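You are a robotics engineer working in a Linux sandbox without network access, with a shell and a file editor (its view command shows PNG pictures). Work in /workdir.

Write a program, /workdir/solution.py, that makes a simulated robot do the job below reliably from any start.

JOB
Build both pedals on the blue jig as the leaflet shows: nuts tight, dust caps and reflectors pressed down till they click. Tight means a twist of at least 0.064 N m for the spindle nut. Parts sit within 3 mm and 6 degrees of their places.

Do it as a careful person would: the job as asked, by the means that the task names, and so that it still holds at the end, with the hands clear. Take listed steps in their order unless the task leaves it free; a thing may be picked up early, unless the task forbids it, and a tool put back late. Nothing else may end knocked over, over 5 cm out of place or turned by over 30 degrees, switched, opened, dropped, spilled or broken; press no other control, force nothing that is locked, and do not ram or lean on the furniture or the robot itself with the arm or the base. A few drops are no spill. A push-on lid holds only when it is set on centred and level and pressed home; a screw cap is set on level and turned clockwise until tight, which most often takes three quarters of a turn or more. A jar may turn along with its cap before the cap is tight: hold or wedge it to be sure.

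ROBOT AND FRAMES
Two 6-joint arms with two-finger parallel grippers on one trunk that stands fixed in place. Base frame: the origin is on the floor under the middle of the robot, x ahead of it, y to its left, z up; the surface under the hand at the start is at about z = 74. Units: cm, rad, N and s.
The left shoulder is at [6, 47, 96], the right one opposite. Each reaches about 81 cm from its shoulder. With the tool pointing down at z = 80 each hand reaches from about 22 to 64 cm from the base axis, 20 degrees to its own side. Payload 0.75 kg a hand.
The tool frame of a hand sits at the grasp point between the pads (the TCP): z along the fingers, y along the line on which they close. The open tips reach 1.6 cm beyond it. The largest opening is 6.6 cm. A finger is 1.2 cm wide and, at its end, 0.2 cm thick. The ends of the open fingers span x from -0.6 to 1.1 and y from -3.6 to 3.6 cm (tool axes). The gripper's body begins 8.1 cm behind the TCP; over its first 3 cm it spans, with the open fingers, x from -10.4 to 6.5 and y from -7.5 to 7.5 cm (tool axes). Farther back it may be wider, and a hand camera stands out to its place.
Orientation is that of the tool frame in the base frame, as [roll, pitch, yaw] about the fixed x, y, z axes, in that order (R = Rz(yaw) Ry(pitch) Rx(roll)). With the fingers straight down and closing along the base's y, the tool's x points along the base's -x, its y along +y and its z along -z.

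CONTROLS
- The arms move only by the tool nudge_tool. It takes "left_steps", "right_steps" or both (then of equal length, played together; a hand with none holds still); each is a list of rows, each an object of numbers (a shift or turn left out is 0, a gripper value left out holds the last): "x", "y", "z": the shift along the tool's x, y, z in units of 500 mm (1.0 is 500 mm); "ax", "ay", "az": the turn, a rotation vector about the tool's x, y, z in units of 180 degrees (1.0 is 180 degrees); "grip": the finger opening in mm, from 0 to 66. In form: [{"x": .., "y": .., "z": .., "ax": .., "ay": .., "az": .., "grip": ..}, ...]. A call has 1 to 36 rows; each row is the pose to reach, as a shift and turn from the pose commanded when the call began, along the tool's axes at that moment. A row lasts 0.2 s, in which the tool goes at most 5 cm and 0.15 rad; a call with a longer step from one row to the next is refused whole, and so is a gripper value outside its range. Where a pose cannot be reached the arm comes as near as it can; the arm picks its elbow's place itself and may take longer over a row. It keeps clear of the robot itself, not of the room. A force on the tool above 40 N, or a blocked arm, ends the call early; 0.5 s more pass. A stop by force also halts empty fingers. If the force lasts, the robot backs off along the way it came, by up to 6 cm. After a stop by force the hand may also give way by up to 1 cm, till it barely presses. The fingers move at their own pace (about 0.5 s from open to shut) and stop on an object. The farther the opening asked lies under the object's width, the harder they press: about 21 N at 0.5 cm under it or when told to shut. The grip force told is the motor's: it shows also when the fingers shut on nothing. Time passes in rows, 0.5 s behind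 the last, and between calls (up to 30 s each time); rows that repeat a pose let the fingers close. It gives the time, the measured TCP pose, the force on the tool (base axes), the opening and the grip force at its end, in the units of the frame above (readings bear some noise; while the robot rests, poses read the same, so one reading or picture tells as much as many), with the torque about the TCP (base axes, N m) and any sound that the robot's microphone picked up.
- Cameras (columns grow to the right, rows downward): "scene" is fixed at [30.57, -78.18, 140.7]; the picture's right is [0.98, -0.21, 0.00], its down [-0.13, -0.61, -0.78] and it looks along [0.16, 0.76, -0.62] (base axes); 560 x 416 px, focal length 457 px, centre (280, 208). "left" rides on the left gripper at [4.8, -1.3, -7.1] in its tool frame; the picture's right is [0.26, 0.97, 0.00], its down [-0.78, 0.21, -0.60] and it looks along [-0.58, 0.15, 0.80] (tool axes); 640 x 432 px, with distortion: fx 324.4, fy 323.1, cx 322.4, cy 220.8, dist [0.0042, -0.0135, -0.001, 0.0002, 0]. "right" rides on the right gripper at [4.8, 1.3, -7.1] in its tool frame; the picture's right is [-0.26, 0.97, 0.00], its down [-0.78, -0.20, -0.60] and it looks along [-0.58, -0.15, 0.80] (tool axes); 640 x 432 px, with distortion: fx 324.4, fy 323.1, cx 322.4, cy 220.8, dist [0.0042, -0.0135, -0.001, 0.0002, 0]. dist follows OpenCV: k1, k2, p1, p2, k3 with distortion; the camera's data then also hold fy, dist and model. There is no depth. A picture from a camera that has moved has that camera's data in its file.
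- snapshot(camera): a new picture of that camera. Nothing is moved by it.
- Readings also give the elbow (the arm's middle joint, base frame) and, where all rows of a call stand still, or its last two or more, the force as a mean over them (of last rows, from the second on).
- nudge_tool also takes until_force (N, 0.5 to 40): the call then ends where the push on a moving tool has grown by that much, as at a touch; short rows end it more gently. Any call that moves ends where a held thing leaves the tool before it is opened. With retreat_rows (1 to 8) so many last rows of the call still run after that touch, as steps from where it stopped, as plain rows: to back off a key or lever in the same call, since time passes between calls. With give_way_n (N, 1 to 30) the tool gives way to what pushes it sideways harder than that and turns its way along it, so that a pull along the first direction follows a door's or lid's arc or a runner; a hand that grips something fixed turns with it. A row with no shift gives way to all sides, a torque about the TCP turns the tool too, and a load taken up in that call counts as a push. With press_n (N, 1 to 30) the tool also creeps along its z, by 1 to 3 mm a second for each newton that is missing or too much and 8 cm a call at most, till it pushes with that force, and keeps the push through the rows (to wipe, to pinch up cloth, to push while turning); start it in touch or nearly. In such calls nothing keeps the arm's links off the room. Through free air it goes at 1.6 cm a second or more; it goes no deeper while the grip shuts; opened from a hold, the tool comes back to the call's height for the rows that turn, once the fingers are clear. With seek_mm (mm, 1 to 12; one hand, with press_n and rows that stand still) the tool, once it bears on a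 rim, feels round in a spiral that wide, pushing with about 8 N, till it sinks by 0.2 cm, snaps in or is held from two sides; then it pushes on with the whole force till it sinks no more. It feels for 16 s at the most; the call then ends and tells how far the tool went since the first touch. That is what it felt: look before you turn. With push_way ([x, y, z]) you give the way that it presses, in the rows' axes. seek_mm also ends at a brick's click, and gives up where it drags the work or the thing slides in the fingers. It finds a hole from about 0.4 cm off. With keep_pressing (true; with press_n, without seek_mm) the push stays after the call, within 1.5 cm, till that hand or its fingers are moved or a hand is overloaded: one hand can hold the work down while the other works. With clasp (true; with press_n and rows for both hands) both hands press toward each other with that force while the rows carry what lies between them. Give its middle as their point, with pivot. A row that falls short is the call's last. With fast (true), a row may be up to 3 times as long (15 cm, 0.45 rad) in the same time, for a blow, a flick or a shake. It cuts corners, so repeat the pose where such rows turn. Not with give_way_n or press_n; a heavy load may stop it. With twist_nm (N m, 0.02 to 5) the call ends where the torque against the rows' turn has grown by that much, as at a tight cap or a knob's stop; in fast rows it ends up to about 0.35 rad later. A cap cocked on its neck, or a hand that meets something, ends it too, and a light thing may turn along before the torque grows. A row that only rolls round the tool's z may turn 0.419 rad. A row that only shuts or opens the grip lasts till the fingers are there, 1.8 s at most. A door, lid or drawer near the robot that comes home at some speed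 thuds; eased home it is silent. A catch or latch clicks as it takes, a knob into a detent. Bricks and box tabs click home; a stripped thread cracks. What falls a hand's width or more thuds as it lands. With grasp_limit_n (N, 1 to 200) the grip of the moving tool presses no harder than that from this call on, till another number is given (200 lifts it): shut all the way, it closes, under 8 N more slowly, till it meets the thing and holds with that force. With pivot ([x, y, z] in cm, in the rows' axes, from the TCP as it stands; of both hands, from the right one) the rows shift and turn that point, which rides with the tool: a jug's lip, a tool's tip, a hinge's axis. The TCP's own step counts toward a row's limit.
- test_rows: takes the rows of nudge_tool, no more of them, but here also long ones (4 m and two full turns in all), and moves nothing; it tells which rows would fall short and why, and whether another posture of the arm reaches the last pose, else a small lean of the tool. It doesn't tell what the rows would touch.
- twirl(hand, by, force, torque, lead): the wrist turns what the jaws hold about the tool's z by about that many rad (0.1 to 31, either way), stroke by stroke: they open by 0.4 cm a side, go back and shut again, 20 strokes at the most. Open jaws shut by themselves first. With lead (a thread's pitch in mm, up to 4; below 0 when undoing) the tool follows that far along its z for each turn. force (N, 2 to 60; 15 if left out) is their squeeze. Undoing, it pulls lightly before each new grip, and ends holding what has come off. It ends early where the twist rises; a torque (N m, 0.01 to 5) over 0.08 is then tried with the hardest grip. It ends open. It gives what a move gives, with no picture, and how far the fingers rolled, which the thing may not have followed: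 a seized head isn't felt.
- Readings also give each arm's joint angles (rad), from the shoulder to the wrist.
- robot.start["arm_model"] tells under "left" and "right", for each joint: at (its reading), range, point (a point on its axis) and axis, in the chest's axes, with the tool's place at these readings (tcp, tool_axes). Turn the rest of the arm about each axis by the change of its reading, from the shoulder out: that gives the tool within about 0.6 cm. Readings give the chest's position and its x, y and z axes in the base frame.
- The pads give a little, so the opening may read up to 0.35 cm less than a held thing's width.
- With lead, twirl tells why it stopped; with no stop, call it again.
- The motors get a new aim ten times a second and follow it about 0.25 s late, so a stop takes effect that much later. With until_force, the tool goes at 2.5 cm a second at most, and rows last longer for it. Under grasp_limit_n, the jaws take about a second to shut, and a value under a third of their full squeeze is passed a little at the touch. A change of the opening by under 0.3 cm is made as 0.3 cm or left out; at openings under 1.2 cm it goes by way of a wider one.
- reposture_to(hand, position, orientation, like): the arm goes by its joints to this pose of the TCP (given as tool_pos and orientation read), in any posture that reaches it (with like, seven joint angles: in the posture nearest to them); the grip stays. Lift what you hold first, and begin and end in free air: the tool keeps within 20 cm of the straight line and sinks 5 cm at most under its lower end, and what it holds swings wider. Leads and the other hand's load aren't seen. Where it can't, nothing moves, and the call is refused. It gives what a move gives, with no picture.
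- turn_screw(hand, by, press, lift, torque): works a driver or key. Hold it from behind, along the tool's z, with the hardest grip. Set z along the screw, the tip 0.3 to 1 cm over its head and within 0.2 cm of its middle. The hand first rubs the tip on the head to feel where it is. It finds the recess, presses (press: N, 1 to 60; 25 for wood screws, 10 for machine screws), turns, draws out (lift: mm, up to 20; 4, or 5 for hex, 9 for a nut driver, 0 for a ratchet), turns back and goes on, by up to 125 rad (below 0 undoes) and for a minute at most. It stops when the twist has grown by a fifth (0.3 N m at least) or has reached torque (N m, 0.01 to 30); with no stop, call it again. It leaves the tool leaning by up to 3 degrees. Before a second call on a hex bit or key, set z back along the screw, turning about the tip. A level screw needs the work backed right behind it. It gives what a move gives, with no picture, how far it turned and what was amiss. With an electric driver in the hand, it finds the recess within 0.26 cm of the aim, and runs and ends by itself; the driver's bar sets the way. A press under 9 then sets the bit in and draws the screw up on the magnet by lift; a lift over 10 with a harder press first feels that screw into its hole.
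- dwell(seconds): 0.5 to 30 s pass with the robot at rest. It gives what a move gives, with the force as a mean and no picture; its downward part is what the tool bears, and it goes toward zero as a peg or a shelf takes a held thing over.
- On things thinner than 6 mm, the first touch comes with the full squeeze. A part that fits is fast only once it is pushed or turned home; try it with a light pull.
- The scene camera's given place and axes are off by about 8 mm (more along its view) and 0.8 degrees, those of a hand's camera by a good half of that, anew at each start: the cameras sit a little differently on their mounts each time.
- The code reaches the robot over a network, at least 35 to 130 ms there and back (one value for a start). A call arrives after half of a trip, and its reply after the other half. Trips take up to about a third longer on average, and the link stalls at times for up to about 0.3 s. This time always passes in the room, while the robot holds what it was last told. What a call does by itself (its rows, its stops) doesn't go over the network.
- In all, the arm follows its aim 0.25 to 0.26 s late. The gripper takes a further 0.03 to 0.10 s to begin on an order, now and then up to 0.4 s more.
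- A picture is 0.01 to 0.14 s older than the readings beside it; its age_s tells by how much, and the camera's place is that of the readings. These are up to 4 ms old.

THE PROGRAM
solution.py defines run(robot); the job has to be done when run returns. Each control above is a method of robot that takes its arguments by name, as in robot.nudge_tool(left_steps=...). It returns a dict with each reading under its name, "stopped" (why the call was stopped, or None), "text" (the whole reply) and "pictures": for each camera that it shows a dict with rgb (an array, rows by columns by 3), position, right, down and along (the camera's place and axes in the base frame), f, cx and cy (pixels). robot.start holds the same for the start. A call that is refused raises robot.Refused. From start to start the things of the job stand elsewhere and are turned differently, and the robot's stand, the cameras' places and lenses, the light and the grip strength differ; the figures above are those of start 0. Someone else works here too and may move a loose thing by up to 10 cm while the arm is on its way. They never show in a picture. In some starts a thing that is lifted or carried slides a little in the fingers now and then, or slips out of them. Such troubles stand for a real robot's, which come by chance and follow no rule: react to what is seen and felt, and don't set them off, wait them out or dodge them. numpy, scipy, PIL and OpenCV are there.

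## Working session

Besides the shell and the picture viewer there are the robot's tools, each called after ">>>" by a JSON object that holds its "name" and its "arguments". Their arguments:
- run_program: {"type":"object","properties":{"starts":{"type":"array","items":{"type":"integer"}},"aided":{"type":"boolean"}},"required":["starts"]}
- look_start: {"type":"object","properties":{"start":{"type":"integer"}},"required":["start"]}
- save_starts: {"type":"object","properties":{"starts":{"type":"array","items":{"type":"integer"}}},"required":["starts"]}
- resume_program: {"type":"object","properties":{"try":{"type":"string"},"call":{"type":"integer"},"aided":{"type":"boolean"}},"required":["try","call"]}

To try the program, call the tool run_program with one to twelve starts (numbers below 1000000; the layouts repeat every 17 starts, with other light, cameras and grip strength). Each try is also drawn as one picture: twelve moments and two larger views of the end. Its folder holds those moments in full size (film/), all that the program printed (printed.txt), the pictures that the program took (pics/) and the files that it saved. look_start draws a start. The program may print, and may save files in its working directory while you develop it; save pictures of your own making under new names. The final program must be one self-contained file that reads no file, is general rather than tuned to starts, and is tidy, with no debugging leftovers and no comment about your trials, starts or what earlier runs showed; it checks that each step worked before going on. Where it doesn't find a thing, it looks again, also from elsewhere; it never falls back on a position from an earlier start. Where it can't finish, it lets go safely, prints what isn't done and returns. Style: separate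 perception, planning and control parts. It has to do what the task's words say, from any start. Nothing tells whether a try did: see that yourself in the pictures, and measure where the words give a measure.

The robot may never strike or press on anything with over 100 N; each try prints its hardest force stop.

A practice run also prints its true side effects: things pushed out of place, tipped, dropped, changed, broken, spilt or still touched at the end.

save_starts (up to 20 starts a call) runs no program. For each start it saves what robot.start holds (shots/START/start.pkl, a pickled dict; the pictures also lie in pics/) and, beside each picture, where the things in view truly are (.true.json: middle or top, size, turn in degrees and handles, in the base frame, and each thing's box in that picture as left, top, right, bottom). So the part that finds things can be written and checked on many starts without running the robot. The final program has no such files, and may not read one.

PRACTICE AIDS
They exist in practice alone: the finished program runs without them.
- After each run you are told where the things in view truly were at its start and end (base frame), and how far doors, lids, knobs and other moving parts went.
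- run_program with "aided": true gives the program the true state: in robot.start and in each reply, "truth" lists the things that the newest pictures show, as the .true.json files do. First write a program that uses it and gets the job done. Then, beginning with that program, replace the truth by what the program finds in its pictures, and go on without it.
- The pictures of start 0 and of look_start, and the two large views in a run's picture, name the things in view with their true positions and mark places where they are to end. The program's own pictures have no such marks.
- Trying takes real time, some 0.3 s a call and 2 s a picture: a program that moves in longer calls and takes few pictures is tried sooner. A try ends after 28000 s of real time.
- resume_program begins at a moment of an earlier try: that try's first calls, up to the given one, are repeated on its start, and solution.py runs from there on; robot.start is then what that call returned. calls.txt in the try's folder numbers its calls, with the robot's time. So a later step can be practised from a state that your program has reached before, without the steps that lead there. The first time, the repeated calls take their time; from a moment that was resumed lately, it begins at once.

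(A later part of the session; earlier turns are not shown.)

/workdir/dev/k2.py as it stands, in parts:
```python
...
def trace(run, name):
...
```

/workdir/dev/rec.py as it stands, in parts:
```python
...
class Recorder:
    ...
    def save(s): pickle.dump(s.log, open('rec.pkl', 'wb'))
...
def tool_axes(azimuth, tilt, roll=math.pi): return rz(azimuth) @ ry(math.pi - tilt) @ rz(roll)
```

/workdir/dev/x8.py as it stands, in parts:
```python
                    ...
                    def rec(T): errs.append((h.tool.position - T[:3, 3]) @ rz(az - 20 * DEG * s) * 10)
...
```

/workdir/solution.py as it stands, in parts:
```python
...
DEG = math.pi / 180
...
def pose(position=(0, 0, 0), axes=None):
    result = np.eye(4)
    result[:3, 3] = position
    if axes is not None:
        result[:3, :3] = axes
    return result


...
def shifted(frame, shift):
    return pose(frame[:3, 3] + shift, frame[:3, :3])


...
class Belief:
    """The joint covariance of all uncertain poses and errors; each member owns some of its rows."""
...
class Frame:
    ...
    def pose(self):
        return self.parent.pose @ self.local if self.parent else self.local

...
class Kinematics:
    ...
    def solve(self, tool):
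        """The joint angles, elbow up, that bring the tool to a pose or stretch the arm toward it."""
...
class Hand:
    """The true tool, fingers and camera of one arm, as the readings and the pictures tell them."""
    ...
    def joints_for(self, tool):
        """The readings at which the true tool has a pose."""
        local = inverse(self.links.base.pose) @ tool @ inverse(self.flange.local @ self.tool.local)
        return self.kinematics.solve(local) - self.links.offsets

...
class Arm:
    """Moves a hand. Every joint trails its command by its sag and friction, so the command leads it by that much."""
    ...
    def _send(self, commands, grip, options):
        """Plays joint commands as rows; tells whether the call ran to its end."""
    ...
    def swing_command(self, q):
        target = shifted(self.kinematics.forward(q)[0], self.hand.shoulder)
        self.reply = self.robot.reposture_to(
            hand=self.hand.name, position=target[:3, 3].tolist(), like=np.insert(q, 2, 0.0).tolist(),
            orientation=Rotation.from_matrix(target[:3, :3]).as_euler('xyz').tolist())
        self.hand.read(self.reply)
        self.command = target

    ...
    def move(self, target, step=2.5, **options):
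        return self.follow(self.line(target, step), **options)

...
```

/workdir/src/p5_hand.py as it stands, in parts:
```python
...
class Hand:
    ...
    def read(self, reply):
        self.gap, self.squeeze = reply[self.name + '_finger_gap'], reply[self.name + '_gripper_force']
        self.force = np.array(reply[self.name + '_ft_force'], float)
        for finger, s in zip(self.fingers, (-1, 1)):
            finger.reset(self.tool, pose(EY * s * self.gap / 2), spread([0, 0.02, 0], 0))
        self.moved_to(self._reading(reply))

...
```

```bash
cd /workdir; cat src/p5_hand.py src/p7_arm.py dev/rec.py dev/x8.py dev/k2.py dev/lib.py
```

```text
# ======================================================================================
# Perception: where the hands truly are
# ======================================================================================

class Kinematics:
    """An arm's joints and its tool pose, from the shoulder. side is 1 on the left and -1 on the right."""

    UPPER, FORE, HAND = np.array([5.955, 0, 30]), 30.0, 19.973
    LOW = np.array([-2.9, -1.75, 0.42, -2.95, 0.1, -2.98])
    HIGH = np.array([2.9, 1.19, 3.0, 2.95, 2.12, 2.98])

    def __init__(self, side):
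        self.sign = -side

    def forward(self, q):
        """The tool's pose, and a point on each joint's axis with that axis."""
        waist = rz(self.sign * q[0])
        elbow = waist @ ry(q[1]) @ self.UPPER
        forearm = waist @ ry(q[1] + q[2])
        wrist = elbow + self.FORE * forearm[:, 2]
        rolled = forearm @ rz(self.sign * q[3])
        axes = rolled @ ry(q[4]) @ rz(self.sign * q[5])
        points = np.array([0 * EZ, 0 * EZ, elbow, wrist, wrist, wrist])
        lines = np.array([self.sign * EZ, waist[:, 1], waist[:, 1], self.sign * forearm[:, 2], rolled[:, 1],
                          self.sign * axes[:, 2]])
        return pose(wrist + self.HAND * axes[:, 2], axes), points, lines

    def jacobian(self, q, offset=(0, 0, 0)):
        """Shift and turn per joint of a point that rides on the tool."""
        tool, points, lines = self.forward(q)
        return np.vstack([np.cross(lines, apply(tool, offset) - points).T, lines.T])

    def solve(self, tool):
        """The joint angles, elbow up, that bring the tool to a pose or stretch the arm toward it."""
        wrist = tool[:3, 3] - self.HAND * tool[:3, 2]
        upper, crank = math.hypot(*self.UPPER), math.atan2(self.UPPER[0], self.UPPER[2])
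        bend = math.acos(min(1, max(-1, (wrist @ wrist - upper ** 2 - self.FORE ** 2) / (2 * upper * self.FORE))))
        waist = math.atan2(wrist[1], wrist[0])
        lean = math.atan2(math.hypot(*wrist[:2]), wrist[2])
        lean -= math.atan2(self.FORE * math.sin(bend), upper + self.FORE * math.cos(bend))
        m = (rz(waist) @ ry(lean + bend)).T @ tool[:3, :3]
        return np.array([self.sign * waist, lean - crank, bend + crank, self.sign * math.atan2(m[1, 2], m[0, 2]),
                         math.acos(min(1, max(-1, m[2, 2]))), self.sign * math.atan2(m[2, 1], -m[2, 0])])

    def allows(self, q):
        return bool(np.all(q > self.LOW) and np.all(q < self.HIGH))


class Links:
    """The joints' readings with their unknown offsets, as a frame of the belief."""

    def __init__(self, base, kinematics):
        self.base, self.kinematics = base, kinematics
        self.reading, self.offsets = np.zeros(6), np.zeros(6)
        self.rows = base.belief.add(self, np.array([0.8, 0.8, 0.8, 2.0, 1.5, 4.0]) * DEG)

    def correct(self, delta):
        self.offsets = self.offsets + delta

    def placed(self, delta):
        above, jacobian = self.base.placed(delta)
        tool, points, lines = self.kinematics.forward(self.reading + self.offsets + delta[self.rows])
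        lines = lines @ above[:3, :3].T
        jacobian[:, self.rows] = np.vstack([np.cross(apply(above, points), lines).T, lines.T])
        return above @ tool, jacobian

    @property
    def pose(self):
        return self.base.pose @ self.kinematics.forward(self.reading + self.offsets)[0]


def camera_pose(picture):
    axes = np.column_stack([picture['right'], picture['down'], picture['along']])
    return pose(picture['position'], Rotation.from_matrix(axes).as_matrix())


class Hand:
    """The true tool, fingers and camera of one arm, as the readings and the pictures tell them."""

    SLACK = spread(0.05, 0.12)

    def __init__(self, belief, name, start):
        self.name, self.side = name, 1 if name == 'left' else -1
        self.kinematics = Kinematics(self.side)
        self.shoulder = np.array(start['arm_model'][name]['point'][1]) + start['chest position']
        self.links = Links(Frame(belief, None, pose(self.shoulder), spread(0.4, 0.4)), self.kinematics)
        self.flange = Frame(belief, self.links, pose(), spread(0.1, 0.2))
        self.tool = Frame(belief, self.flange, pose(), self.SLACK)
        self.mount = inverse(self._reading(start)) @ camera_pose(start['pictures'][name])
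        self.camera = Frame(belief, self.tool, self.mount, spread(0.4, 0.4))
        self.fingers = [Thing(belief, 'finger', finger_shape(s), self.tool, pose(), spread(0, 0)) for s in (-1, 1)]
        self.read_pose, self.gap, self.squeeze, self.force = self._reading(start), 0.0, 0.0, np.zeros(3)
        self.read(start)

    def _reading(self, reply):
        return pose(reply[self.name + '_tool_pos'], Rotation.from_euler('xyz', reply[self.name + '_orientation']).as_matrix())

    def read(self, reply):
        self.gap, self.squeeze = reply[self.name + '_finger_gap'], reply[self.name + '_gripper_force']
        self.force = np.array(reply[self.name + '_ft_force'], float)
        for finger, s in zip(self.fingers, (-1, 1)):
            finger.reset(self.tool, pose(EY * s * self.gap / 2), spread([0, 0.02, 0], 0))
        self.moved_to(self._reading(reply))

    def moved_to(self, reading):
        """Takes a new reading; what the last pictures told about the slack fades with the way gone."""
        way = np.linalg.norm(reading[:3, 3] - self.read_pose[:3, 3]) / 25 + 0.002
        way += np.linalg.norm(turn_vector(reading[:3, :3] @ self.read_pose[:3, :3].T))
        keep, tool = math.exp(-way), self.tool
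        tool.local = pose(keep * tool.local[:3, 3], turn(keep * turn_vector(tool.local[:3, :3])))
        tool.belief.cov[tool.rows] *= keep
        tool.belief.cov[:, tool.rows] *= keep
        tool.loosen(self.SLACK * math.sqrt(1 - keep ** 2))
        self.read_pose = reading
        self.links.reading = self.kinematics.solve(shifted(reading, -self.shoulder))

    @property
    def joints(self):
        return self.links.reading

    def joints_for(self, tool):
        """The readings at which the true tool has a pose."""
        local = inverse(self.links.base.pose) @ tool @ inverse(self.flange.local @ self.tool.local)
        return self.kinematics.solve(local) - self.links.offsets

    def tool_at(self, joints):
        local = self.kinematics.forward(joints + self.links.offsets)[0]
        return self.links.base.pose @ local @ self.flange.local @ self.tool.local

    def reaches(self, tool):
        return self.kinematics.allows(self.joints_for(tool))


# ======================================================================================
# Control: moving one soft arm
# ======================================================================================

def blend(start, end, share):
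    """The pose that lies a share of the way from start to end."""
    rotation = turn(share * turn_vector(end[:3, :3] @ start[:3, :3].T)) @ start[:3, :3]
    return pose(start[:3, 3] + share * (end[:3, 3] - start[:3, 3]), rotation)


def steps_between(start, end, shift, angle):
    far = np.linalg.norm(end[:3, 3] - start[:3, 3]) / shift
    return max(1, math.ceil(max(far, np.linalg.norm(turn_vector(end[:3, :3] @ start[:3, :3].T)) / angle)))


class Arm:
    """Moves a hand. Every joint trails its command by its sag and friction, so the command leads it by that much."""

    STIFFNESS = np.array([43.0, 265.0, 227.0, 78.0, 37.0, 10.4])

    def __init__(self, robot, hand):
        self.robot, self.hand, self.kinematics = robot, hand, hand.kinematics
        self.command = hand.read_pose
        self.lead = np.zeros(6)
        self.heading = np.zeros(6)
        self.learned = {-1: np.zeros(6), 1: np.zeros(6)}
        self.reply = {}

    def _band(self, q, heading):
        """The lead at which each joint starts to move in its heading; for a heading of 0, its sag."""
        _, points, lines = self.kinematics.forward(q)
        centres = np.array([points[2] / 2, (points[2] + points[3]) / 2, points[3] + 8 * self.kinematics.sign * lines[5]])
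        shoulder = np.sum(np.cross(centres, -EZ) @ lines[1]) * 0.088
        elbow = np.sum(np.cross(centres[1:] - points[2], -EZ) @ lines[2]) * 0.088
        sag = np.array([0, -4.5 - 1.9 * shoulder, -2 * elbow, 0, -2, 0]) / 1000
        friction = np.array([2, 3.5 + abs(shoulder), 9, 3.5, 5, 3.5]) / 1000
        ahead, back = (1 + heading) / 2, (1 - heading) / 2
        return sag + heading * friction + ahead * self.learned[1] + back * self.learned[-1]

    def _send(self, commands, grip, options):
        """Plays joint commands as rows; tells whether the call ran to its end."""
        poses = [self.command]
        for q in commands:
            last, target = poses[-1], shifted(self.kinematics.forward(q)[0], self.hand.shoulder)
            count = steps_between(last, target, 4.8, 0.145)
            poses += [blend(last, target, (k + 1) / count) for k in range(count)]
        for first in range(1, len(poses), 36):
            rows = []
            for target in poses[first:first + 36]:
                local = inverse(self.command) @ target
                values = np.concatenate([local[:3, 3] / 50, turn_vector(local[:3, :3]) / math.pi])
                rows.append(dict(zip(('x', 'y', 'z', 'ax', 'ay', 'az'), map(float, values))))
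                if grip is not None:
                    rows[-1]['grip'] = float(np.clip(10 * grip, 0, 66))
            self.reply = self.robot.nudge_tool(**{self.hand.name + '_steps': rows}, **options)
            self.hand.read(self.reply)
            self.command = target
            if self.reply['stopped'] or any('out of reach' in key for key in self.reply):
                self._take_up_command()
                return False
        return True

    def _take_up_command(self):
        """After a call that ended early the command is unknown, so it is set anew where the arm stands."""
        self.heading = np.zeros(6)
        self.lead = self._band(self.hand.joints, self.heading)
        self.swing_command(self.hand.joints + self.lead)

    def swing_command(self, q):
        target = shifted(self.kinematics.forward(q)[0], self.hand.shoulder)
        self.reply = self.robot.reposture_to(
            hand=self.hand.name, position=target[:3, 3].tolist(), like=np.insert(q, 2, 0.0).tolist(),
            orientation=Rotation.from_matrix(target[:3, :3]).as_euler('xyz').tolist())
        self.hand.read(self.reply)
        self.command = target

    def follow(self, path, grip=None, rest=1, free=True, **options):
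        """Takes the joints through a path of readings; in free air it learns from where they end."""
        start = previous = self.hand.joints
        commands = []
        for q in path:
            moving = np.abs(q - previous) > 2e-4
            self.heading = np.where(moving, np.sign(q - previous), self.heading)
            self.lead = np.where(moving, self._band(q, self.heading), self.lead)
            commands.append(q + self.lead)
            previous = q
        done = self._send(commands + commands[-1:] * rest, grip, options)
        if done:
            self.lead = commands[-1] - self.hand.joints
            if free:
                miss = np.clip(self.lead - self._band(previous, self.heading), -0.01, 0.01) * moving
                slid = (self.hand.joints - start) * self.heading > 0.002
                for way in (-1, 1):
                    self.learned[way] += np.where(self.heading == way, miss * np.where(slid, 0.5, 0.3), 0)
        return done

    def line(self, target, step=2.5):
        """Joint readings along the straight way of the true tool to a pose."""
        start = self.hand.tool.pose
        count = steps_between(start, target, step, step * 0.045)
        return [self.hand.joints_for(blend(start, target, (k + 1) / count)) for k in range(count)]

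    def move(self, target, step=2.5, **options):
        return self.follow(self.line(target, step), **options)

    def grip(self, opening, rows=1, **options):
        """Opens or shuts the fingers while the arm keeps its command."""
        return self._send([self.kinematics.solve(shifted(self.command, -self.hand.shoulder))] * rows, opening, options)

    def trim(self, target, point, tolerances):
        """One small step that brings a point of the tool nearer to its target. Joints that would
        have to turn back through their friction are left alone where the others can do the work."""
        now, q = self.hand.tool.pose, self.hand.joints
        error = np.concatenate([apply(target, point) - apply(now, point), turn_vector(target[:3, :3] @ now[:3, :3].T)])
        jacobian, best = self.kinematics.jacobian(q, point) / tolerances[:, None], None
        for active in itertools.product((0.0, 1.0), repeat=6):
            columns = jacobian * active
            step = np.linalg.solve(columns.T @ columns + np.eye(6) / 0.03 ** 2, columns.T @ (error / tolerances))
            risk = np.where(step * self.heading < 0, 0.0025, 0.0008) * active
            cost = np.sum((error / tolerances - columns @ step) ** 2) + np.sum((jacobian * risk) ** 2)
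            if best is None or cost < best[0]:
                best = cost, step
        return self.follow([q + best[1]], rest=2)




# ---- development only ----
import pickle, time
class Recorder:
    def __init__(s, robot): s.r, s.start, s.Refused, s.log = robot, robot.start, robot.Refused, [('start', {}, robot.start)]
    def __getattr__(s, name):
        def call(**kw):
            out = getattr(s.r, name)(**kw); s.log.append((name, kw, out)); return out
        return call
    def save(s): pickle.dump(s.log, open('rec.pkl', 'wb'))
np.set_printoptions(suppress=True, precision=3, linewidth=200)
def tool_axes(azimuth, tilt, roll=math.pi): return rz(azimuth) @ ry(math.pi - tilt) @ rz(roll)
def run(robot):
    robot = Recorder(robot); rng = np.random.default_rng(0); out = []
    try:
        for name in ('left', 'right'):
            h = Hand(Belief(), name, robot.start); a = Arm(robot, h); s = h.side
            for p in ([54, 7 * s, 88], [54, 2 * s, 86], [42, 8 * s, 82]):
                p = np.array(p, float); az = math.atan2(p[1] - h.shoulder[1], p[0] - 6) + 20 * DEG * s
                T = pose(p, tool_axes(az, 33 * DEG))
                if abs(h.joints[5]) < 1.5: a.swing_command(h.joints_for(shifted(T, [0, 0, 10])))
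                for rep in range(4):
                    T2 = shifted(T, rng.normal(size=3) * .3)
                    a.move(shifted(T2, np.r_[rng.normal(size=2), 4])); a.move(shifted(T2, [0, 0, 1.5]), step=1.2); errs = []
                    def rec(T): errs.append((h.tool.position - T[:3, 3]) @ rz(az - 20 * DEG * s) * 10)
                    rec(shifted(T2, [0, 0, 1.5])); a.move(T2, step=.7, rest=2); rec(T2)
                    for k in range(4):
                        a.trim(T2, [0, 0, 1.2], spread([.03, .03, .15], 1.0)); rec(T2)
                    T3 = shifted(pose(h.tool.position, h.tool.pose[:3, :3]), [0, 0, -.4]); a.move(T3, step=.2, rest=2); rec(T3)
                    print(name[0], ' | '.join(' '.join('%5.1f' % v for v in e) for e in errs)); out.append(errs)
                print('   learned', (a.learned[-1] * 1e3).round(1), (a.learned[1] * 1e3).round(1), h.joints.round(2))
            a.move(pose([35, 30 * s, 100], T[:3, :3]))
        print(np.sqrt(np.mean(np.square(out), 0)))
    finally: robot.save()
exec(open('/workdir/dev/lib.py').read())
def trace(run, name):
    L = pickle.load(open(f'runs/{run}/rec.pkl', 'rb')); h = Hand(Belief(), name, L[0][2]); cmd = h.read_pose; out = []
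    for i, (f, kw, r) in enumerate(L[1:]):
        rows = kw.get(name + '_steps')
        if f == 'reposture_to' and kw['hand'] == name: cmd = pose(kw['position'], Rotation.from_euler('xyz', kw['orientation']).as_matrix())
        elif rows: w = rows[-1]; cmd = cmd @ pose(np.array([w['x'], w['y'], w['z']]) * 50, turn(np.array([w['ax'], w['ay'], w['az']]) * math.pi))
        else: continue
        h.read(r); out.append(dict(i=i, qc=h.kinematics.solve(shifted(cmd, -h.shoulder)), q=h.joints, t=r['clock'], n=len(rows or []), cmd=cmd, p=h.read_pose, f=h.force, r=r, kw=kw))
    return out
if __name__ == '__main__':
    T = trace(sys.argv[1], sys.argv[2])
    F = lambda v: ' '.join('%6.1f' % x for x in v)
    for a, b in list(zip(T, T[1:]))[int(sys.argv[3]):int(sys.argv[4])]:
        print('%3d %d %.1f dc' % (b['i'], b['n'], b['t'] - a['t']), F((b['qc'] - a['qc']) * 1e3), '| dq', F((b['q'] - a['q']) * 1e3), '| e', F((b['qc'] - b['q']) * 1e3))
import sys, pickle, json, glob, time
for _f in sorted(glob.glob('/workdir/src/p*.py')): exec(compile(open(_f).read(), _f, 'exec'))
np.set_printoptions(suppress=True, precision=3, linewidth=200)
def given(pic): return pose(pic['position'], Rotation.from_matrix(np.column_stack([pic['right'], pic['down'], pic['along']])).as_matrix())
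def shots_of(run):
    L = pickle.load(open(f'/workdir/runs/{run}/log.pkl', 'rb'))
    return [dict(e, pic=e['pictures'][e['side']]) for e in L if 'p' in e]
def overlay(view, outlines=None, delta=None, scale=2, crop=None, wire=()):
    delta = view.belief.zero() if delta is None else delta
    im = cv2.resize(((view.rgb / 255.) ** 0.75 * 255).astype(np.uint8), None, fx=scale, fy=scale, interpolation=cv2.INTER_CUBIC)
    for t in wire:
        cam = view.camera.placed(delta)[0]; loc = inverse(cam) @ t.placed(delta)[0]
        for e in t.shape.visible_edges(inverse(loc)[:3, 3]):
            P = apply(loc, t.shape.points[t.shape.ends[e]]); P = P[0] + np.linspace(0, 1, 12)[:, None] * (P[1] - P[0]); P = P[P[:, 2] > 1]
            if len(P) > 1: cv2.polylines(im, [(((view.project(P) + .5) * scale - .5).clip(-9000, 9000) * 16).astype(np.int32)], False, (0, 255, 255), 1, cv2.LINE_AA, 4)
    for o in outlines or []:
        px = view._motion(o, delta)[0]
        for p, s, r in zip(px, o.strengths, o.residuals):
            c = (0, 255, 0) if s > .25 and abs(r) < .7 else (255, 255, 0) if s > .25 and abs(r) < 1.5 else (255, 0, 255) if s > .25 else (255, 0, 0)
            cv2.circle(im, tuple((((p + .5) * scale - .5) * 16).astype(int).tolist()), 16, c, -1, cv2.LINE_AA, 4)
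    if crop: x, y, w, h = crop; im = im[y * scale:(y + h) * scale, x * scale:(x + w) * scale]
    return im
def sheet(ims, cols, out='/workdir/tmp/a.png', labels=None):
    h, w = max(i.shape[0] for i in ims), max(i.shape[1] for i in ims)
    W = np.zeros((h * ((len(ims) + cols - 1) // cols), w * cols, 3), np.uint8)
    for j, im in enumerate(ims):
        im = np.ascontiguousarray(im)
        if labels: cv2.putText(im, str(labels[j]), (4, 14), cv2.FONT_HERSHEY_SIMPLEX, .45, (255, 255, 0), 1, cv2.LINE_AA)
        W[j // cols * h:j // cols * h + im.shape[0], j % cols * w:j % cols * w + im.shape[1]] = im
    cv2.imwrite(out, W[..., ::-1])
```

View /workdir/start0/pics/000_scene.png

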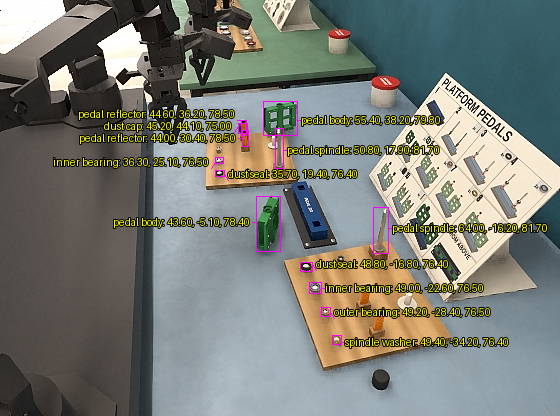

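```bash
cd /workdir; python dev/k2.py 010_start7 left 0 45; python - <<'E'
import pickle
s=pickle.load(open('shots/7/start.pkl','rb'))
import json
print(json.dumps(s['arm_model']['left'])[:1500])
import glob
t=json.load(open(sorted(glob.glob('shots/7/pics/*.true.json'))[1]))
print(type(t)); print(json.dumps(t)[:1500])
E
```

```text
  1 3 1.1 dc    8.0   47.7   94.8  -40.4 -150.5   65.0 | dq    3.6   49.7   77.9  -39.1 -144.0   57.9 | e    1.2   -7.0   -0.6   -5.0   -5.3    2.9
  2 4 1.4 dc   -9.9    9.6   70.6  -20.9  -76.4   26.5 | dq   -9.2    4.0   84.3  -17.6  -88.2   19.9 | e    0.5   -1.4  -14.2   -8.3    6.6    9.5
  3 5 1.6 dc    3.6   21.7   14.1  -15.2  -30.2   21.1 | dq    1.8   24.3    8.3  -24.4  -22.4   29.3 | e    2.4   -4.0   -8.5    0.9   -1.2    1.3
  4 3 1.2 dc    0.0   -0.0    0.0   11.0   -5.7   -9.2 | dq   -0.2    3.2   -0.4    5.7   -3.4   -3.7 | e    2.5   -7.2   -8.1    6.2   -3.4   -4.2
  5 3 1.2 dc    0.0  -31.9    0.0    2.5   -0.3   -2.2 | dq    0.6   -1.4    1.6    6.5   -5.7   -2.6 | e    1.9  -37.7   -9.7    2.2    1.9   -3.7
  6 3 1.2 dc   -0.0   -1.9    5.0  -12.2    0.0   10.4 | dq    0.2   -1.7    0.2  -11.5    1.0    6.8 | e    1.7  -37.9   -4.8    1.5    0.9   -0.1
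  7 3 1.2 dc   -0.0   -2.4    5.7    0.0   -8.7    2.8 | dq    0.1   -0.7    0.1    0.1    0.5   -0.1 | e    1.5  -39.6    0.7    1.4   -8.2    2.8
  8 5 1.6 dc    0.0   40.4   -0.2   -5.8   -3.5    4.4 | dq   -0.5    6.8    1.0    2.5   -3.8    0.3 | e    2.0   -6.0   -0.5   -6.9   -7.9    6.9
  9 4 1.4 dc   20.0  -76.9  -92.0   37.1  131.6  -40.7 | dq   16.6  -34.2 -101.5   35.7  139.5  -42.8 | e    5.4  -48.7    9.0   -5.6  -15.9    9.1
 10 4 1.4 dc  -29.3   43.7   79.8  -12.9  -89.5    7.2 | dq  -22.7    0.9   81.5  -12.2  -91.3    9.5 | e   -1.2   -5.9    7.3   -6.2  -14.0    6.7
 11 5 1.5 dc   -0.5   18.1   24.0  -15.2  -39.7   19.6 | dq   -1.0   22.0   25.4  -13.7  -46.2   22.8 | e   -0.6   -9.8    6.0   -7.8   -7.6    3.4
 12 3 1.2 dc    0.0  -37.5    3.3    0.2   -0.0   -4.8 | dq    0.0  -10.6   15.8   -5.9   -9.2   -1.1 | e   -0.6  -36.7   -6.5   -1.7    1.6   -0.2
 13 3 1.2 dc    0.0   -0.0    0.0   -0.0  -13.7    0.0 | dq   -0.4   -1.1    0.1    2.6   -6.1   -2.5 | e   -0.3  -35.5   -6.6   -4.2   -6.0    2.3
 14 3 1.2 dc    0.0    0.0   10.2   -3.9   -5.5    6.7 | dq    0.1   -0.7   12.2   -6.0  -15.1   10.5 | e   -0.4  -34.8   -8.6   -2.1    3.6   -1.5
 15 3 1.2 dc   -0.0    0.0   -0.0   -4.6    0.0    4.1 | dq    0.0   -0.3   -0.2    0.2    0.5   -0.3 | e   -0.4  -34.5   -8.4   -6.9    3.2    2.9
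 16 5 1.6 dc   -0.0   32.4    8.0   -1.3  -14.6    4.1 | dq    0.3    5.9    2.7   -9.4   -9.2   12.7 | e   -0.6   -8.1   -3.1    1.3   -2.2   -5.6
 17 3 1.2 dc   33.8   -2.6 -131.5   27.8  145.7  -23.7 | dq   30.6    1.7 -125.9   32.6  151.9  -33.6 | e    2.5  -12.4   -8.7   -3.5   -8.4    4.3
 18 4 1.4 dc  -24.4  -31.2   94.5  -16.2  -88.3   11.7 | dq  -23.1   -3.6   85.8   -8.4  -90.2    2.5 | e    1.2  -39.9   -0.0  -11.3   -6.4   13.4
 19 5 1.6 dc    4.0   49.8   19.1  -19.0  -36.4   23.7 | dq   -0.6   13.8   27.2  -22.8  -46.3   26.5 | e    5.8   -3.9   -8.2   -7.5    3.5   10.7
 20 3 1.1 dc    0.0   -0.3    0.0   13.3   -5.8    0.0 | dq    0.9    0.8    0.3    7.6   -2.4    6.9 | e    4.9   -5.0   -8.5   -1.8    0.1    3.7
 21 3 1.2 dc   -0.0    1.1   -0.0   -9.4    0.0   -3.7 | dq   -0.2    2.9   -1.2   -0.3    2.1   -7.1 | e    5.1   -6.8   -7.3  -10.9   -1.9    7.1
 22 3 1.2 dc    0.0   -0.0    0.0    0.7   -0.0    0.0 | dq   -0.1    0.0    0.7   -0.2   -0.7    0.2 | e    5.2   -6.8   -8.0  -10.1   -1.2    6.9
 23 3 1.2 dc    0.0    0.0    0.0   -0.5    0.2    0.0 | dq    0.1    0.5    0.7    0.0    1.0    0.3 | e    5.2   -7.3   -8.7  -10.6   -2.1    6.6
 24 5 1.6 dc   -0.0    6.5    7.6   -2.6   -7.6    5.3 | dq    1.2    5.0    2.2   -5.2  -12.0    5.7 | e    4.0   -5.9   -3.3   -8.0    2.3    6.3
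 25 4 1.4 dc  -20.0 -103.8  -56.2   50.9  107.8  -72.7 | dq  -18.0  -73.7  -37.9   51.9  103.9  -74.8 | e    2.0  -36.0  -21.5   -9.0    6.3    8.4
 26 4 1.4 dc   23.7   76.4    3.7  -36.0  -37.2   50.8 | dq   18.2   47.3   -4.5  -29.4  -25.1   43.9 | e    7.5   -6.9  -13.4  -15.6   -5.8   15.3
 27 5 1.6 dc    1.8   18.4   29.4  -17.1  -38.2   22.7 | dq    4.4   24.6    4.1  -21.0  -27.9   27.2 | e    5.0  -13.1   12.0  -11.7  -16.0   10.9
 28 3 1.1 dc   -0.0    0.0   -4.4    0.0    5.8    0.0 | dq    0.7    0.9    1.8   -2.1    0.5    2.7 | e    4.3  -14.0    5.9   -9.6  -10.7    8.2
 29 3 1.3 dc    0.0    0.0   -0.7    0.0    0.0   -0.0 | dq   -0.0    0.0    0.6    0.6    0.2   -0.3 | e    4.3  -14.0    4.6  -10.2  -10.9    8.5
 30 3 1.2 dc    0.0    0.0    0.5   -0.0   -0.0    0.0 | dq   -0.4    0.1    1.0    1.2   -1.7   -2.6 | e    4.7  -14.1    4.1  -11.3   -9.2   11.1
 31 3 1.2 dc    0.0    0.0    1.3   -0.0    0.0    0.5 | dq    1.3   -0.2    5.3   -4.0   -1.2    6.1 | e    3.4  -13.9    0.2   -7.3   -8.0    5.5
 32 5 1.6 dc   -0.0    9.4    5.9   -8.3   -9.5    7.7 | dq   -0.2    1.0    6.9  -12.4  -11.4   13.6 | e    3.6   -5.5   -0.8   -3.2   -6.0   -0.3
 33 3 1.1 dc   28.2   71.7 -234.2   77.4  128.1 -112.0 | dq   27.0   68.4 -212.6   76.4  117.7 -115.2 | e    4.8   -2.3  -22.4   -2.2    4.3    2.8
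 34 4 1.4 dc   15.7   48.0   -2.8  -24.5  -46.3   35.8 | dq   17.3   49.4   -8.2  -24.6  -47.6   36.0 | e    3.1   -3.7  -17.0   -2.1    5.6    2.7
 35 5 1.6 dc   -4.0   19.4   35.4   -8.0  -28.4   14.6 | dq    0.3   24.2   21.4   -4.6  -16.7   12.6 | e   -1.1   -8.5   -3.0   -5.6   -6.1    4.7
 36 3 1.2 dc   -0.0  -36.1   -0.0  -11.3   -4.7    7.9 | dq   -0.4   -3.3   -1.5   -6.6   -0.1    2.5 | e   -0.7  -41.3   -1.5  -10.2  -10.7   10.2
 37 3 1.2 dc    0.0   -0.0    0.0   -0.3   -1.0    2.2 | dq   -0.1   -1.2    1.3    0.0   -3.8   -0.0 | e   -0.6  -40.1   -2.8  -10.5   -7.9   12.4
 38 3 1.2 dc   -0.0    0.0   -0.0   -0.9   -2.1    1.6 | dq   -0.1    0.4   -3.6   -3.9    2.9    9.6 | e   -0.5  -40.6    0.8   -7.5  -12.9    4.4
 39 3 1.2 dc    0.0   -1.7    4.3   -0.0   -5.1    0.0 | dq    0.4   -1.4    1.7   -4.0   -2.1    3.3 | e   -0.9  -40.9    3.4   -3.5  -15.9    1.1
 40 5 1.6 dc    0.0   39.4    0.6   -7.6   -5.0    9.7 | dq   -0.5    6.6    1.8   -8.6  -12.4    7.7 | e   -0.4   -8.0    2.2   -2.5   -8.4    3.1
 41 4 1.4 dc   13.3  -79.5  -77.9   42.1  117.5  -47.3 | dq   11.5  -47.6  -61.3   41.5  112.2  -43.8 | e    1.4  -39.9  -14.4   -1.9   -3.2   -0.4
 42 4 1.4 dc   -7.0   80.8   -3.4  -10.6  -54.0   12.8 | dq   -3.0   55.2   -7.1  -11.2  -52.5    8.2 | e   -2.6  -14.3  -10.7   -1.2   -4.6    4.2
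 43 4 1.4 dc   -1.5   14.4   34.0   -8.3  -30.6   14.6 | dq   -0.2   10.6   21.4   -6.0  -34.5   18.6 | e   -3.9  -10.4    1.9   -3.5   -0.7    0.3
 44 3 1.2 dc   -0.0    0.0    6.7  -15.2    0.0    9.6 | dq   -1.0   -0.6   14.1  -12.6   -2.9    7.8 | e   -2.9   -9.8   -5.5   -6.0    2.1    2.1
 45 3 1.1 dc    0.0  -34.7    0.0   -0.0  -10.3    0.0 | dq   -0.6   -0.1   -0.5   -0.1   -0.5   -2.2 | e   -2.3  -44.4   -5.0   -5.9   -7.6    4.2
{"at": [0.89169, 0.21415, 0.0, 1.28352, -0.00087, 1.66068, 0.88733], "range": [[-3.05433, 3.05433], [-1.81514, 1.22173], [0.0, 0.0], [0.03491, 3.10669], [-3.05433, 3.05433], [-1.8326, 2.19911], [-3.05433, 3.05433]], "point": [[6.0, 47.0, -4.8], [6.0, 47.0, 0.0], [6.0, 47.0, 0.0], [13.66, 37.51, 28.05], [26.19, 21.99, 29.51], [32.45, 14.23, 30.24], [32.35, 14.37, 19.77]], "axis": [[0.0, 0.0, -1.0], [0.7781, 0.6281, 0.0], [0.0, 0.0, 0.0], [0.7781, 0.6281, 0.0], [-0.6264, 0.776, -0.073], [0.7781, 0.6282, 0.0008], [0.0099, -0.0135, 0.9999]], "slides": [false, false, false, false, false, false, false], "tcp": [32.26, 14.5, 10.27], "tool_axes": [[-1.0, 0.0034, 0.0091], [0.0035, 0.9999, 0.0135], [-0.0091, 0.0135, -0.9999]]}
<class 'dict'>
{"time_s": 0.0, "things": [{"name": "pedal spindle", "centre": [63.8, 16.9, 81.7], "size": [2.1, 2.1, 12.6], "yaw": -97.0, "tilt": 0, "foot_top_z": [75.4, 88.0]}, {"name": "dust seal", "centre": [48.7, 18.7, 76.4], "size": [2.2, 2.1, 0.3], "yaw": -97.0, "tilt": 0, "foot_top_z": [76.3, 76.6]}, {"name": "inner bearing", "centre": [49.4, 24.5, 76.5], "size": [2.1, 2.0, 0.5], "yaw": -97.0, "tilt": 0, "foot_top_z": [76.3, 76.8]}, {"name": "pedal body", "centre": [50.5, 46.3, 78.4], "size": [9.5, 2.5, 8.8], "yaw": -74.0, "tilt": 0, "foot_top_z": [74.0, 82.8]}, {"name": "outer bearing", "centre": [50.1, 30.3, 76.5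], "size": [1.6, 1.5, 0.5], "yaw": -97.0, "tilt": 0, "foot_top_z": [76.3, 76.8]}, {"name": "spindle washer", "centre": [50.8, 36.0, 76.4], "size": [1.6, 1.6, 0.2], "yaw": -97.0, "tilt": 0, "foot_top_z": [76.3, 76.5]}, {"name": "pedal spindle", "centre": [65.9, -14.3, 81.7], "size": [2.1, 2.1, 12.6], "yaw": -91.0, "tilt": 0, "foot_top_z": [75.4, 88.0], "box": [335, 295, 350, 376]}, {"name": "dust seal", "centre": [50.7, -14.1, 76.4], "size": [2.2, 2.1, 0.3], "yaw": -91.0, "tilt": 0, "foot_top_z": [76.3, 76.6], "box": [319, 202, 338, 218]}, {"name": "inner bearing", "centre": [50.6, -19.9, 76.5], "size": [2.1, 2.0, 0.5], "yaw": -91.0, "tilt": 0, "foot_top_z": [76.3, 76.8], "box": [270, 207, 289, 223]}, {"name": "pedal body", "centre": [55.3, -40.2, 78.4], "size": [9.5, 2.5, 8.8], "yaw": 56.0, "tilt": 0, "foot_top_z": [74.0, 82.8], "box": [94, 233, 162, 305]}, {"name": "outer 
```

```bash
cd /workdir; cat > dev/k3.py <<'E'
exec(open('/workdir/dev/k2.py').read().split("if __name__")[0])
T = trace(sys.argv[1], sys.argv[2]); s=sys.argv[2]
F = lambda v: ' '.join('%6.1f' % x for x in v)
for a, b in list(zip(T, T[1:]))[int(sys.argv[3]):int(sys.argv[4])]:
    ja, jb = (np.delete(x['r'][s+'_joint angles'], 2) for x in (a, b))
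    print('%3d' % b['i'], 'dc', F((b['qc'] - a['qc']) * 1e3), '| dj', F((jb-ja)*1e3), '| j-q', F((jb - b['q']) * 1e3), '| dp', F((b['p'][:3,3]-a['p'][:3,3])*10), '| dcmd', F((b['cmd'][:3,3]-a['cmd'][:3,3])*10))
E
python dev/k3.py 010_start7 left 18 48; python - <<'E'
import pickle
L=pickle.load(open('/workdir/runs/010_start7/rec.pkl','rb'))
print(L[38][2]['text'])
E
```

```text
 19 dc    4.0   49.8   19.1  -19.0  -36.4   23.7 | dj    0.0   14.0   26.0  -25.0  -44.0   30.0 | j-q    0.5    1.1   -1.3   -1.6    0.1    1.9 | dp    0.5    0.7  -13.9 | dcmd   -2.5   -0.5  -34.3
 20 dc    0.0   -0.3    0.0   13.3   -5.8    0.0 | dj    0.0    0.0    0.0    9.0   -3.0    3.0 | j-q   -0.5    0.3   -1.6   -0.2   -0.5   -2.0 | dp   -1.0   -1.3   -0.7 | dcmd   -0.8   -1.9    0.2
 21 dc   -0.0    1.1   -0.0   -9.4    0.0   -3.7 | dj    0.0    2.0    0.0    0.0    2.0   -5.0 | j-q   -0.2   -0.6   -0.4    0.1   -0.6    0.1 | dp    0.0    0.4   -1.5 | dcmd    0.8    0.8   -0.3
 22 dc    0.0   -0.0    0.0    0.7   -0.0    0.0 | dj    0.0    2.0    0.0    0.0    0.0    0.0 | j-q   -0.1    1.4   -1.1    0.3    0.1   -0.1 | dp    0.0    0.1   -0.2 | dcmd   -0.1   -0.1   -0.0
 23 dc    0.0    0.0    0.0   -0.5    0.2    0.0 | dj    0.0    0.0    0.0    0.0    1.0    0.0 | j-q   -0.2    0.9   -1.8    0.3    0.1   -0.4 | dp   -0.3    0.3   -0.7 | dcmd    0.0    0.1    0.0
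 24 dc   -0.0    6.5    7.6   -2.6   -7.6    5.3 | dj    2.0    5.0    4.0   -7.0  -12.0    7.0 | j-q    0.7    0.9   -0.0   -1.5    0.1    0.9 | dp    0.3   -1.3   -2.7 | dcmd   -1.0    0.8   -6.2
 25 dc  -20.0 -103.8  -56.2   50.9  107.8  -72.7 | dj  -18.0  -73.0  -40.0   53.0  105.0  -75.0 | j-q    0.7    1.6   -2.1   -0.5    1.2    0.7 | dp    3.3    9.9   48.8 | dcmd    7.3    8.5   74.4
 26 dc   23.7   76.4    3.7  -36.0  -37.2   50.8 | dj   18.0   47.0   -4.0  -30.0  -25.0   44.0 | j-q    0.5    1.3   -1.7   -1.0    1.3    0.9 | dp   -2.9   -8.9  -24.1 | dcmd   -5.0  -11.4  -44.1
 27 dc    1.8   18.4   29.4  -17.1  -38.2   22.7 | dj    5.0   24.0    4.0  -21.0  -27.0   27.0 | j-q    1.1    0.7   -1.7   -1.1    2.3    0.7 | dp    0.8   -2.7  -13.5 | dcmd   -2.0    0.7  -18.7
 28 dc   -0.0    0.0   -4.4    0.0    5.8    0.0 | dj    0.0    0.0    3.0   -2.0   -2.0    0.0 | j-q    0.5   -0.2   -0.5   -1.0   -0.2   -2.1 | dp   -0.5    0.3   -1.2 | dcmd    0.3    0.1    1.2
 29 dc    0.0    0.0   -0.7    0.0    0.0   -0.0 | dj    0.0    0.0    0.0    0.0    0.0    0.0 | j-q    0.5   -0.2   -1.1   -1.6   -0.4   -1.7 | dp   -0.2    0.1   -0.3 | dcmd    0.1   -0.1    0.3
 30 dc    0.0    0.0    0.5   -0.0   -0.0    0.0 | dj    0.0    0.0    0.0    0.0    0.0    0.0 | j-q    0.8   -0.3   -2.1   -2.7    1.3    0.9 | dp    0.0    0.0   -0.3 | dcmd   -0.1    0.1   -0.2
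 31 dc    0.0    0.0    1.3   -0.0    0.0    0.5 | dj    0.0    2.0    6.0    0.0   -4.0    2.0 | j-q   -0.4    1.9   -1.3    1.3   -1.5   -3.2 | dp   -1.0    0.5   -1.6 | dcmd   -0.2    0.2   -0.5
 32 dc   -0.0    9.4    5.9   -8.3   -9.5    7.7 | dj    0.0    0.0    8.0  -14.0  -12.0   16.0 | j-q   -0.2    0.9   -0.2   -0.3   -2.0   -0.7 | dp    0.9    0.6   -1.7 | dcmd   -0.0    0.7   -6.9
 33 dc   28.2   71.7 -234.2   77.4  128.1 -112.0 | dj   26.0   68.0 -214.0   77.0  122.0 -117.0 | j-q   -1.2    0.4   -1.6    0.3    2.2   -2.5 | dp    4.4  -35.5   24.9 | dcmd    5.9  -37.8   30.6
 34 dc   15.7   48.0   -2.8  -24.5  -46.3   35.8 | dj   18.0   51.0   -9.0  -24.0  -49.0   37.0 | j-q   -0.5    2.0   -2.4    0.9    0.9   -1.5 | dp   -1.9  -12.2  -23.5 | dcmd   -2.0  -10.7  -24.9
 35 dc   -4.0   19.4   35.4   -8.0  -28.4   14.6 | dj    0.0   24.0   21.0   -4.0  -17.0   12.0 | j-q   -0.8    1.8   -2.8    1.5    0.6   -2.1 | dp   -3.4    3.2  -22.4 | dcmd   -2.0    5.7  -23.6
 36 dc   -0.0  -36.1   -0.0  -11.3   -4.7    7.9 | dj    0.0   -5.0    0.0   -9.0    0.0    3.0 | j-q   -0.4    0.1   -1.2   -0.9    0.7   -1.6 | dp    1.4    0.2    3.0 | dcmd    3.7   -2.1   24.6
 37 dc    0.0   -0.0    0.0   -0.3   -1.0    2.2 | dj    0.0    0.0    0.0    0.0   -2.0    0.0 | j-q   -0.3    1.3   -2.6   -0.9    2.4   -1.6 | dp    0.2   -0.4    0.6 | dcmd    0.1   -0.1    0.1
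 38 dc   -0.0    0.0   -0.0   -0.9   -2.1    1.6 | dj    0.0    0.0    0.0   -5.0    0.0   11.0 | j-q   -0.2    0.9    1.0   -2.0   -0.5   -0.2 | dp    0.8    0.2    1.0 | dcmd    0.3   -0.2    0.2
 39 dc    0.0   -1.7    4.3   -0.0   -5.1    0.0 | dj    0.0   -2.0    0.0   -2.0   -2.0    2.0 | j-q   -0.6    0.3   -0.7   -0.0   -0.4   -1.5 | dp    0.2    0.0    0.6 | dcmd   -0.2   -0.1   -0.1
 40 dc    0.0   39.4    0.6   -7.6   -5.0    9.7 | dj    0.0    7.0    0.0  -10.0  -10.0   10.0 | j-q   -0.1    0.6   -2.5   -1.4    2.1    0.8 | dp    1.4   -0.2   -3.5 | dcmd   -1.3    2.4  -25.4
 41 dc   13.3  -79.5  -77.9   42.1  117.5  -47.3 | dj   12.0  -47.0  -60.0   40.0  110.0  -44.0 | j-q    0.5    1.2   -1.2   -2.9   -0.2    0.6 | dp   -6.6   -5.2   43.0 | dcmd   -4.8   -8.6   70.0
 42 dc   -7.0   80.8   -3.4  -10.6  -54.0   12.8 | dj   -3.0   54.0   -5.0  -10.0  -54.0    7.0 | j-q    0.5    0.0    0.9   -1.6   -1.6   -0.6 | dp    5.5   -3.8  -28.1 | dcmd    6.6   -1.3  -46.3
 43 dc   -1.5   14.4   34.0   -8.3  -30.6   14.6 | dj    0.0   10.0   19.0   -6.0  -33.0   18.0 | j-q    0.7   -0.6   -1.4   -1.6   -0.2   -1.2 | dp   -0.5   -0.2  -11.9 | dcmd   -2.1    3.5  -19.7
 44 dc   -0.0    0.0    6.7  -15.2    0.0    9.6 | dj   -2.0    2.0   13.0  -10.0   -2.0    7.0 | j-q   -0.3    2.0   -2.5    1.0    0.7   -2.0 | dp   -0.3    3.6   -4.3 | dcmd    0.5    2.4   -2.0
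 45 dc    0.0  -34.7    0.0   -0.0  -10.3    0.0 | dj    0.0   -2.0    0.0   -4.0    0.0    0.0 | j-q    0.3    0.1   -2.0   -2.8    1.2    0.2 | dp    0.4    0.1    0.3 | dcmd    2.8   -3.8   23.9
 46 dc    0.0   -2.6    7.6   -0.0   -6.4   -0.2 | dj    0.0   -3.0    5.0   -5.0  -16.0    7.0 | j-q    0.1    0.4   -0.1   -2.1   -2.1   -0.4 | dp    1.3   -1.3    2.4 | dcmd   -0.6    0.2   -0.7
 47 dc    0.0   -5.3   12.4   -0.0  -11.4    0.0 | dj    0.0   -5.0   10.0    0.0   -3.0    2.0 | j-q    0.2    2.4   -2.6    0.7    2.1   -0.7 | dp   -0.7    0.9    0.5 | dcmd   -0.8    0.1   -0.3
 48 dc   -0.0   36.7    3.4  -10.5   -7.3    9.6 | dj    0.0    1.0    4.0  -10.0  -13.0    7.0 | j-q    0.4    0.3   -1.2   -1.6   -0.9    0.3 | dp    1.0   -0.2   -1.8 | dcmd   -1.1    2.6  -24.4
clock: 52.4
left_tool_pos: [53.9, 2.43, 85.75]
left_orientation: [-3.135, -0.576, -0.41]
left_ft_force: [4.3, -4.3, -2.1]
left_mean force: [4.01, -4.19, -1.95]
left_torque: [0.05, 0.1, 0.0]
left_finger_gap: 6.59
left_gripper_force: 0.0
left_joint angles: [0.817, 0.859, 0.0, 1.002, -0.325, 0.773, -2.559]
left_elbow: [24.21, 27.57, 111.1]
right_tool_pos: [33.55, -10.73, 100.41]
right_orientation: [-3.13, -0.014, -3.14]
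right_ft_force: [-1.2, 0.2, 0.4]
right_mean force: [0.19, -0.05, 0.2]
right_torque: [-0.01, 0.0, 0.02]
right_finger_gap: 6.59
right_gripper_force: 0.0
right_joint angles: [0.92, 0.354, 0.0, 1.274, 0.005, 1.532, 0.916]
right_elbow: [15.68, -34.31, 122.08]
left joints allow a turn about the tool's z of: [0.524, -5.585]
chest position: [0.02, -0.01, 96.0]
chest axes: [[1.0, 0.0, 0.0], [0.0, 1.0, 0.0], [0.0, 0.0, 1.0]]
```

```bash
cd /workdir; cat > dev/x9.py <<'E'
def run(robot):
    robot = Recorder(robot)
    try:
        h = Hand(Belief(), 'left', robot.start); a = Arm(robot, h); s = 1
        p = np.array([54, 7, 88.]); az = math.atan2(p[1] - h.shoulder[1], p[0] - 6) + 20 * DEG
        T = pose(p, tool_axes(az, 33 * DEG))
        a.swing_command(h.joints_for(shifted(T, [0, 0, 5])))
        for mode in ('rest', 'nudge1', 'nudge3', 'repo'):
            a.move(T); q = a.kinematics.solve(shifted(a.command, -h.shoulder))
            if mode == 'rest':
                for k in range(5): a._send([q], None, {})
                for k in range(3): robot.dwell(seconds=1.0)
                continue
            for j, d in ((0, .001), (4, .002), (2, .002)):
                for k in range(14):
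                    q = q + np.eye(6)[j] * d
                    if mode == 'repo': a.swing_command(q)
                    else: a._send([q] * (1 if mode == 'nudge1' else 3), None, {})
            a.move(shifted(T, [0, 0, 5]))
    finally: robot.save()
E
cat > mk.sh <<'E'
#!/bin/bash
cd /workdir; cat src/p*.py dev/rec.py "$@" > solution.py; python -c "import ast;ast.parse(open('solution.py').read())"
E
chmod +x mk.sh; ./mk.sh dev/x9.py
```

```text
(no output)
```

>>> {"name": "run_program", "arguments": {"starts": [7]}}

```text
start 7: the program ran to its end; ended at 138 s after 142 calls; force stops 0; side effects: none; picture: runs/011_start7/film.png
truly, at the start (base frame, cm): pedal spindle middle [63.8, 16.9, 81.7], turned -97.0 degrees; dust seal middle [48.7, 18.7, 76.4], turned -97.0 degrees; inner bearing middle [49.4, 24.5, 76.5], turned -97.0 degrees; pedal body middle [50.5, 46.3, 78.4], turned -74.0 degrees; outer bearing middle [50.1, 30.3, 76.5], turned -97.0 degrees; spindle washer middle [50.8, 36.0, 76.4], turned -97.0 degrees; pedal spindle middle [65.9, -14.3, 81.7], turned -91.0 degrees; dust seal middle [50.7, -14.1, 76.4], turned -91.0 degrees; inner bearing middle [50.6, -19.9, 76.5], turned -91.0 degrees; pedal body middle [55.3, -40.2, 78.4], turned 56.0 degrees; outer bearing middle [50.5, -25.7, 76.5], turned -91.0 degrees; spindle washer middle [50.5, -31.5, 76.4], turned -91.0 degrees; spindle nut middle [55.9, 17.9, 76.6], turned -97.0 degrees; dust cap middle [40.9, 16.4, 75.0], turned -35.0 degrees; pedal reflector middle [57.3, 29.6, 78.5], turned -97.0 degrees; pedal reflector middle [58.0, 35.4, 78.5], turned -97.0 degrees
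truly, at the end (base frame, cm): pedal spindle middle [63.8, 16.9, 81.7], turned -97.0 degrees; dust seal middle [48.7, 18.7, 76.4], turned -97.0 degrees; inner bearing middle [49.4, 24.5, 76.5], turned -97.0 degrees; pedal body middle [50.5, 46.3, 78.4], turned -74.0 degrees; outer bearing middle [50.1, 30.3, 76.5], turned -97.0 degrees; spindle washer middle [50.8, 36.0, 76.4], turned -97.0 degrees; pedal spindle middle [65.9, -14.3, 81.7], turned -91.0 degrees; dust seal middle [50.7, -14.1, 76.4], turned -91.0 degrees; inner bearing middle [50.6, -19.9, 76.5], turned -91.0 degrees; pedal body middle [55.3, -40.2, 78.4], turned 56.0 degrees; outer bearing middle [50.5, -25.7, 76.5], turned -91.0 degrees; spindle washer middle [50.5, -31.5, 76.4], turned -91.0 degrees; spindle nut middle [55.9, 17.9, 76.6], turned -97.0 degrees; dust cap middle [40.9, 16.4, 75.0], turned -35.0 degrees; pedal reflector middle [57.3, 29.6, 78.5], turned -97.0 degrees; pedal reflector middle [58.0, 35.4, 78.5], turned -97.0 degrees
```

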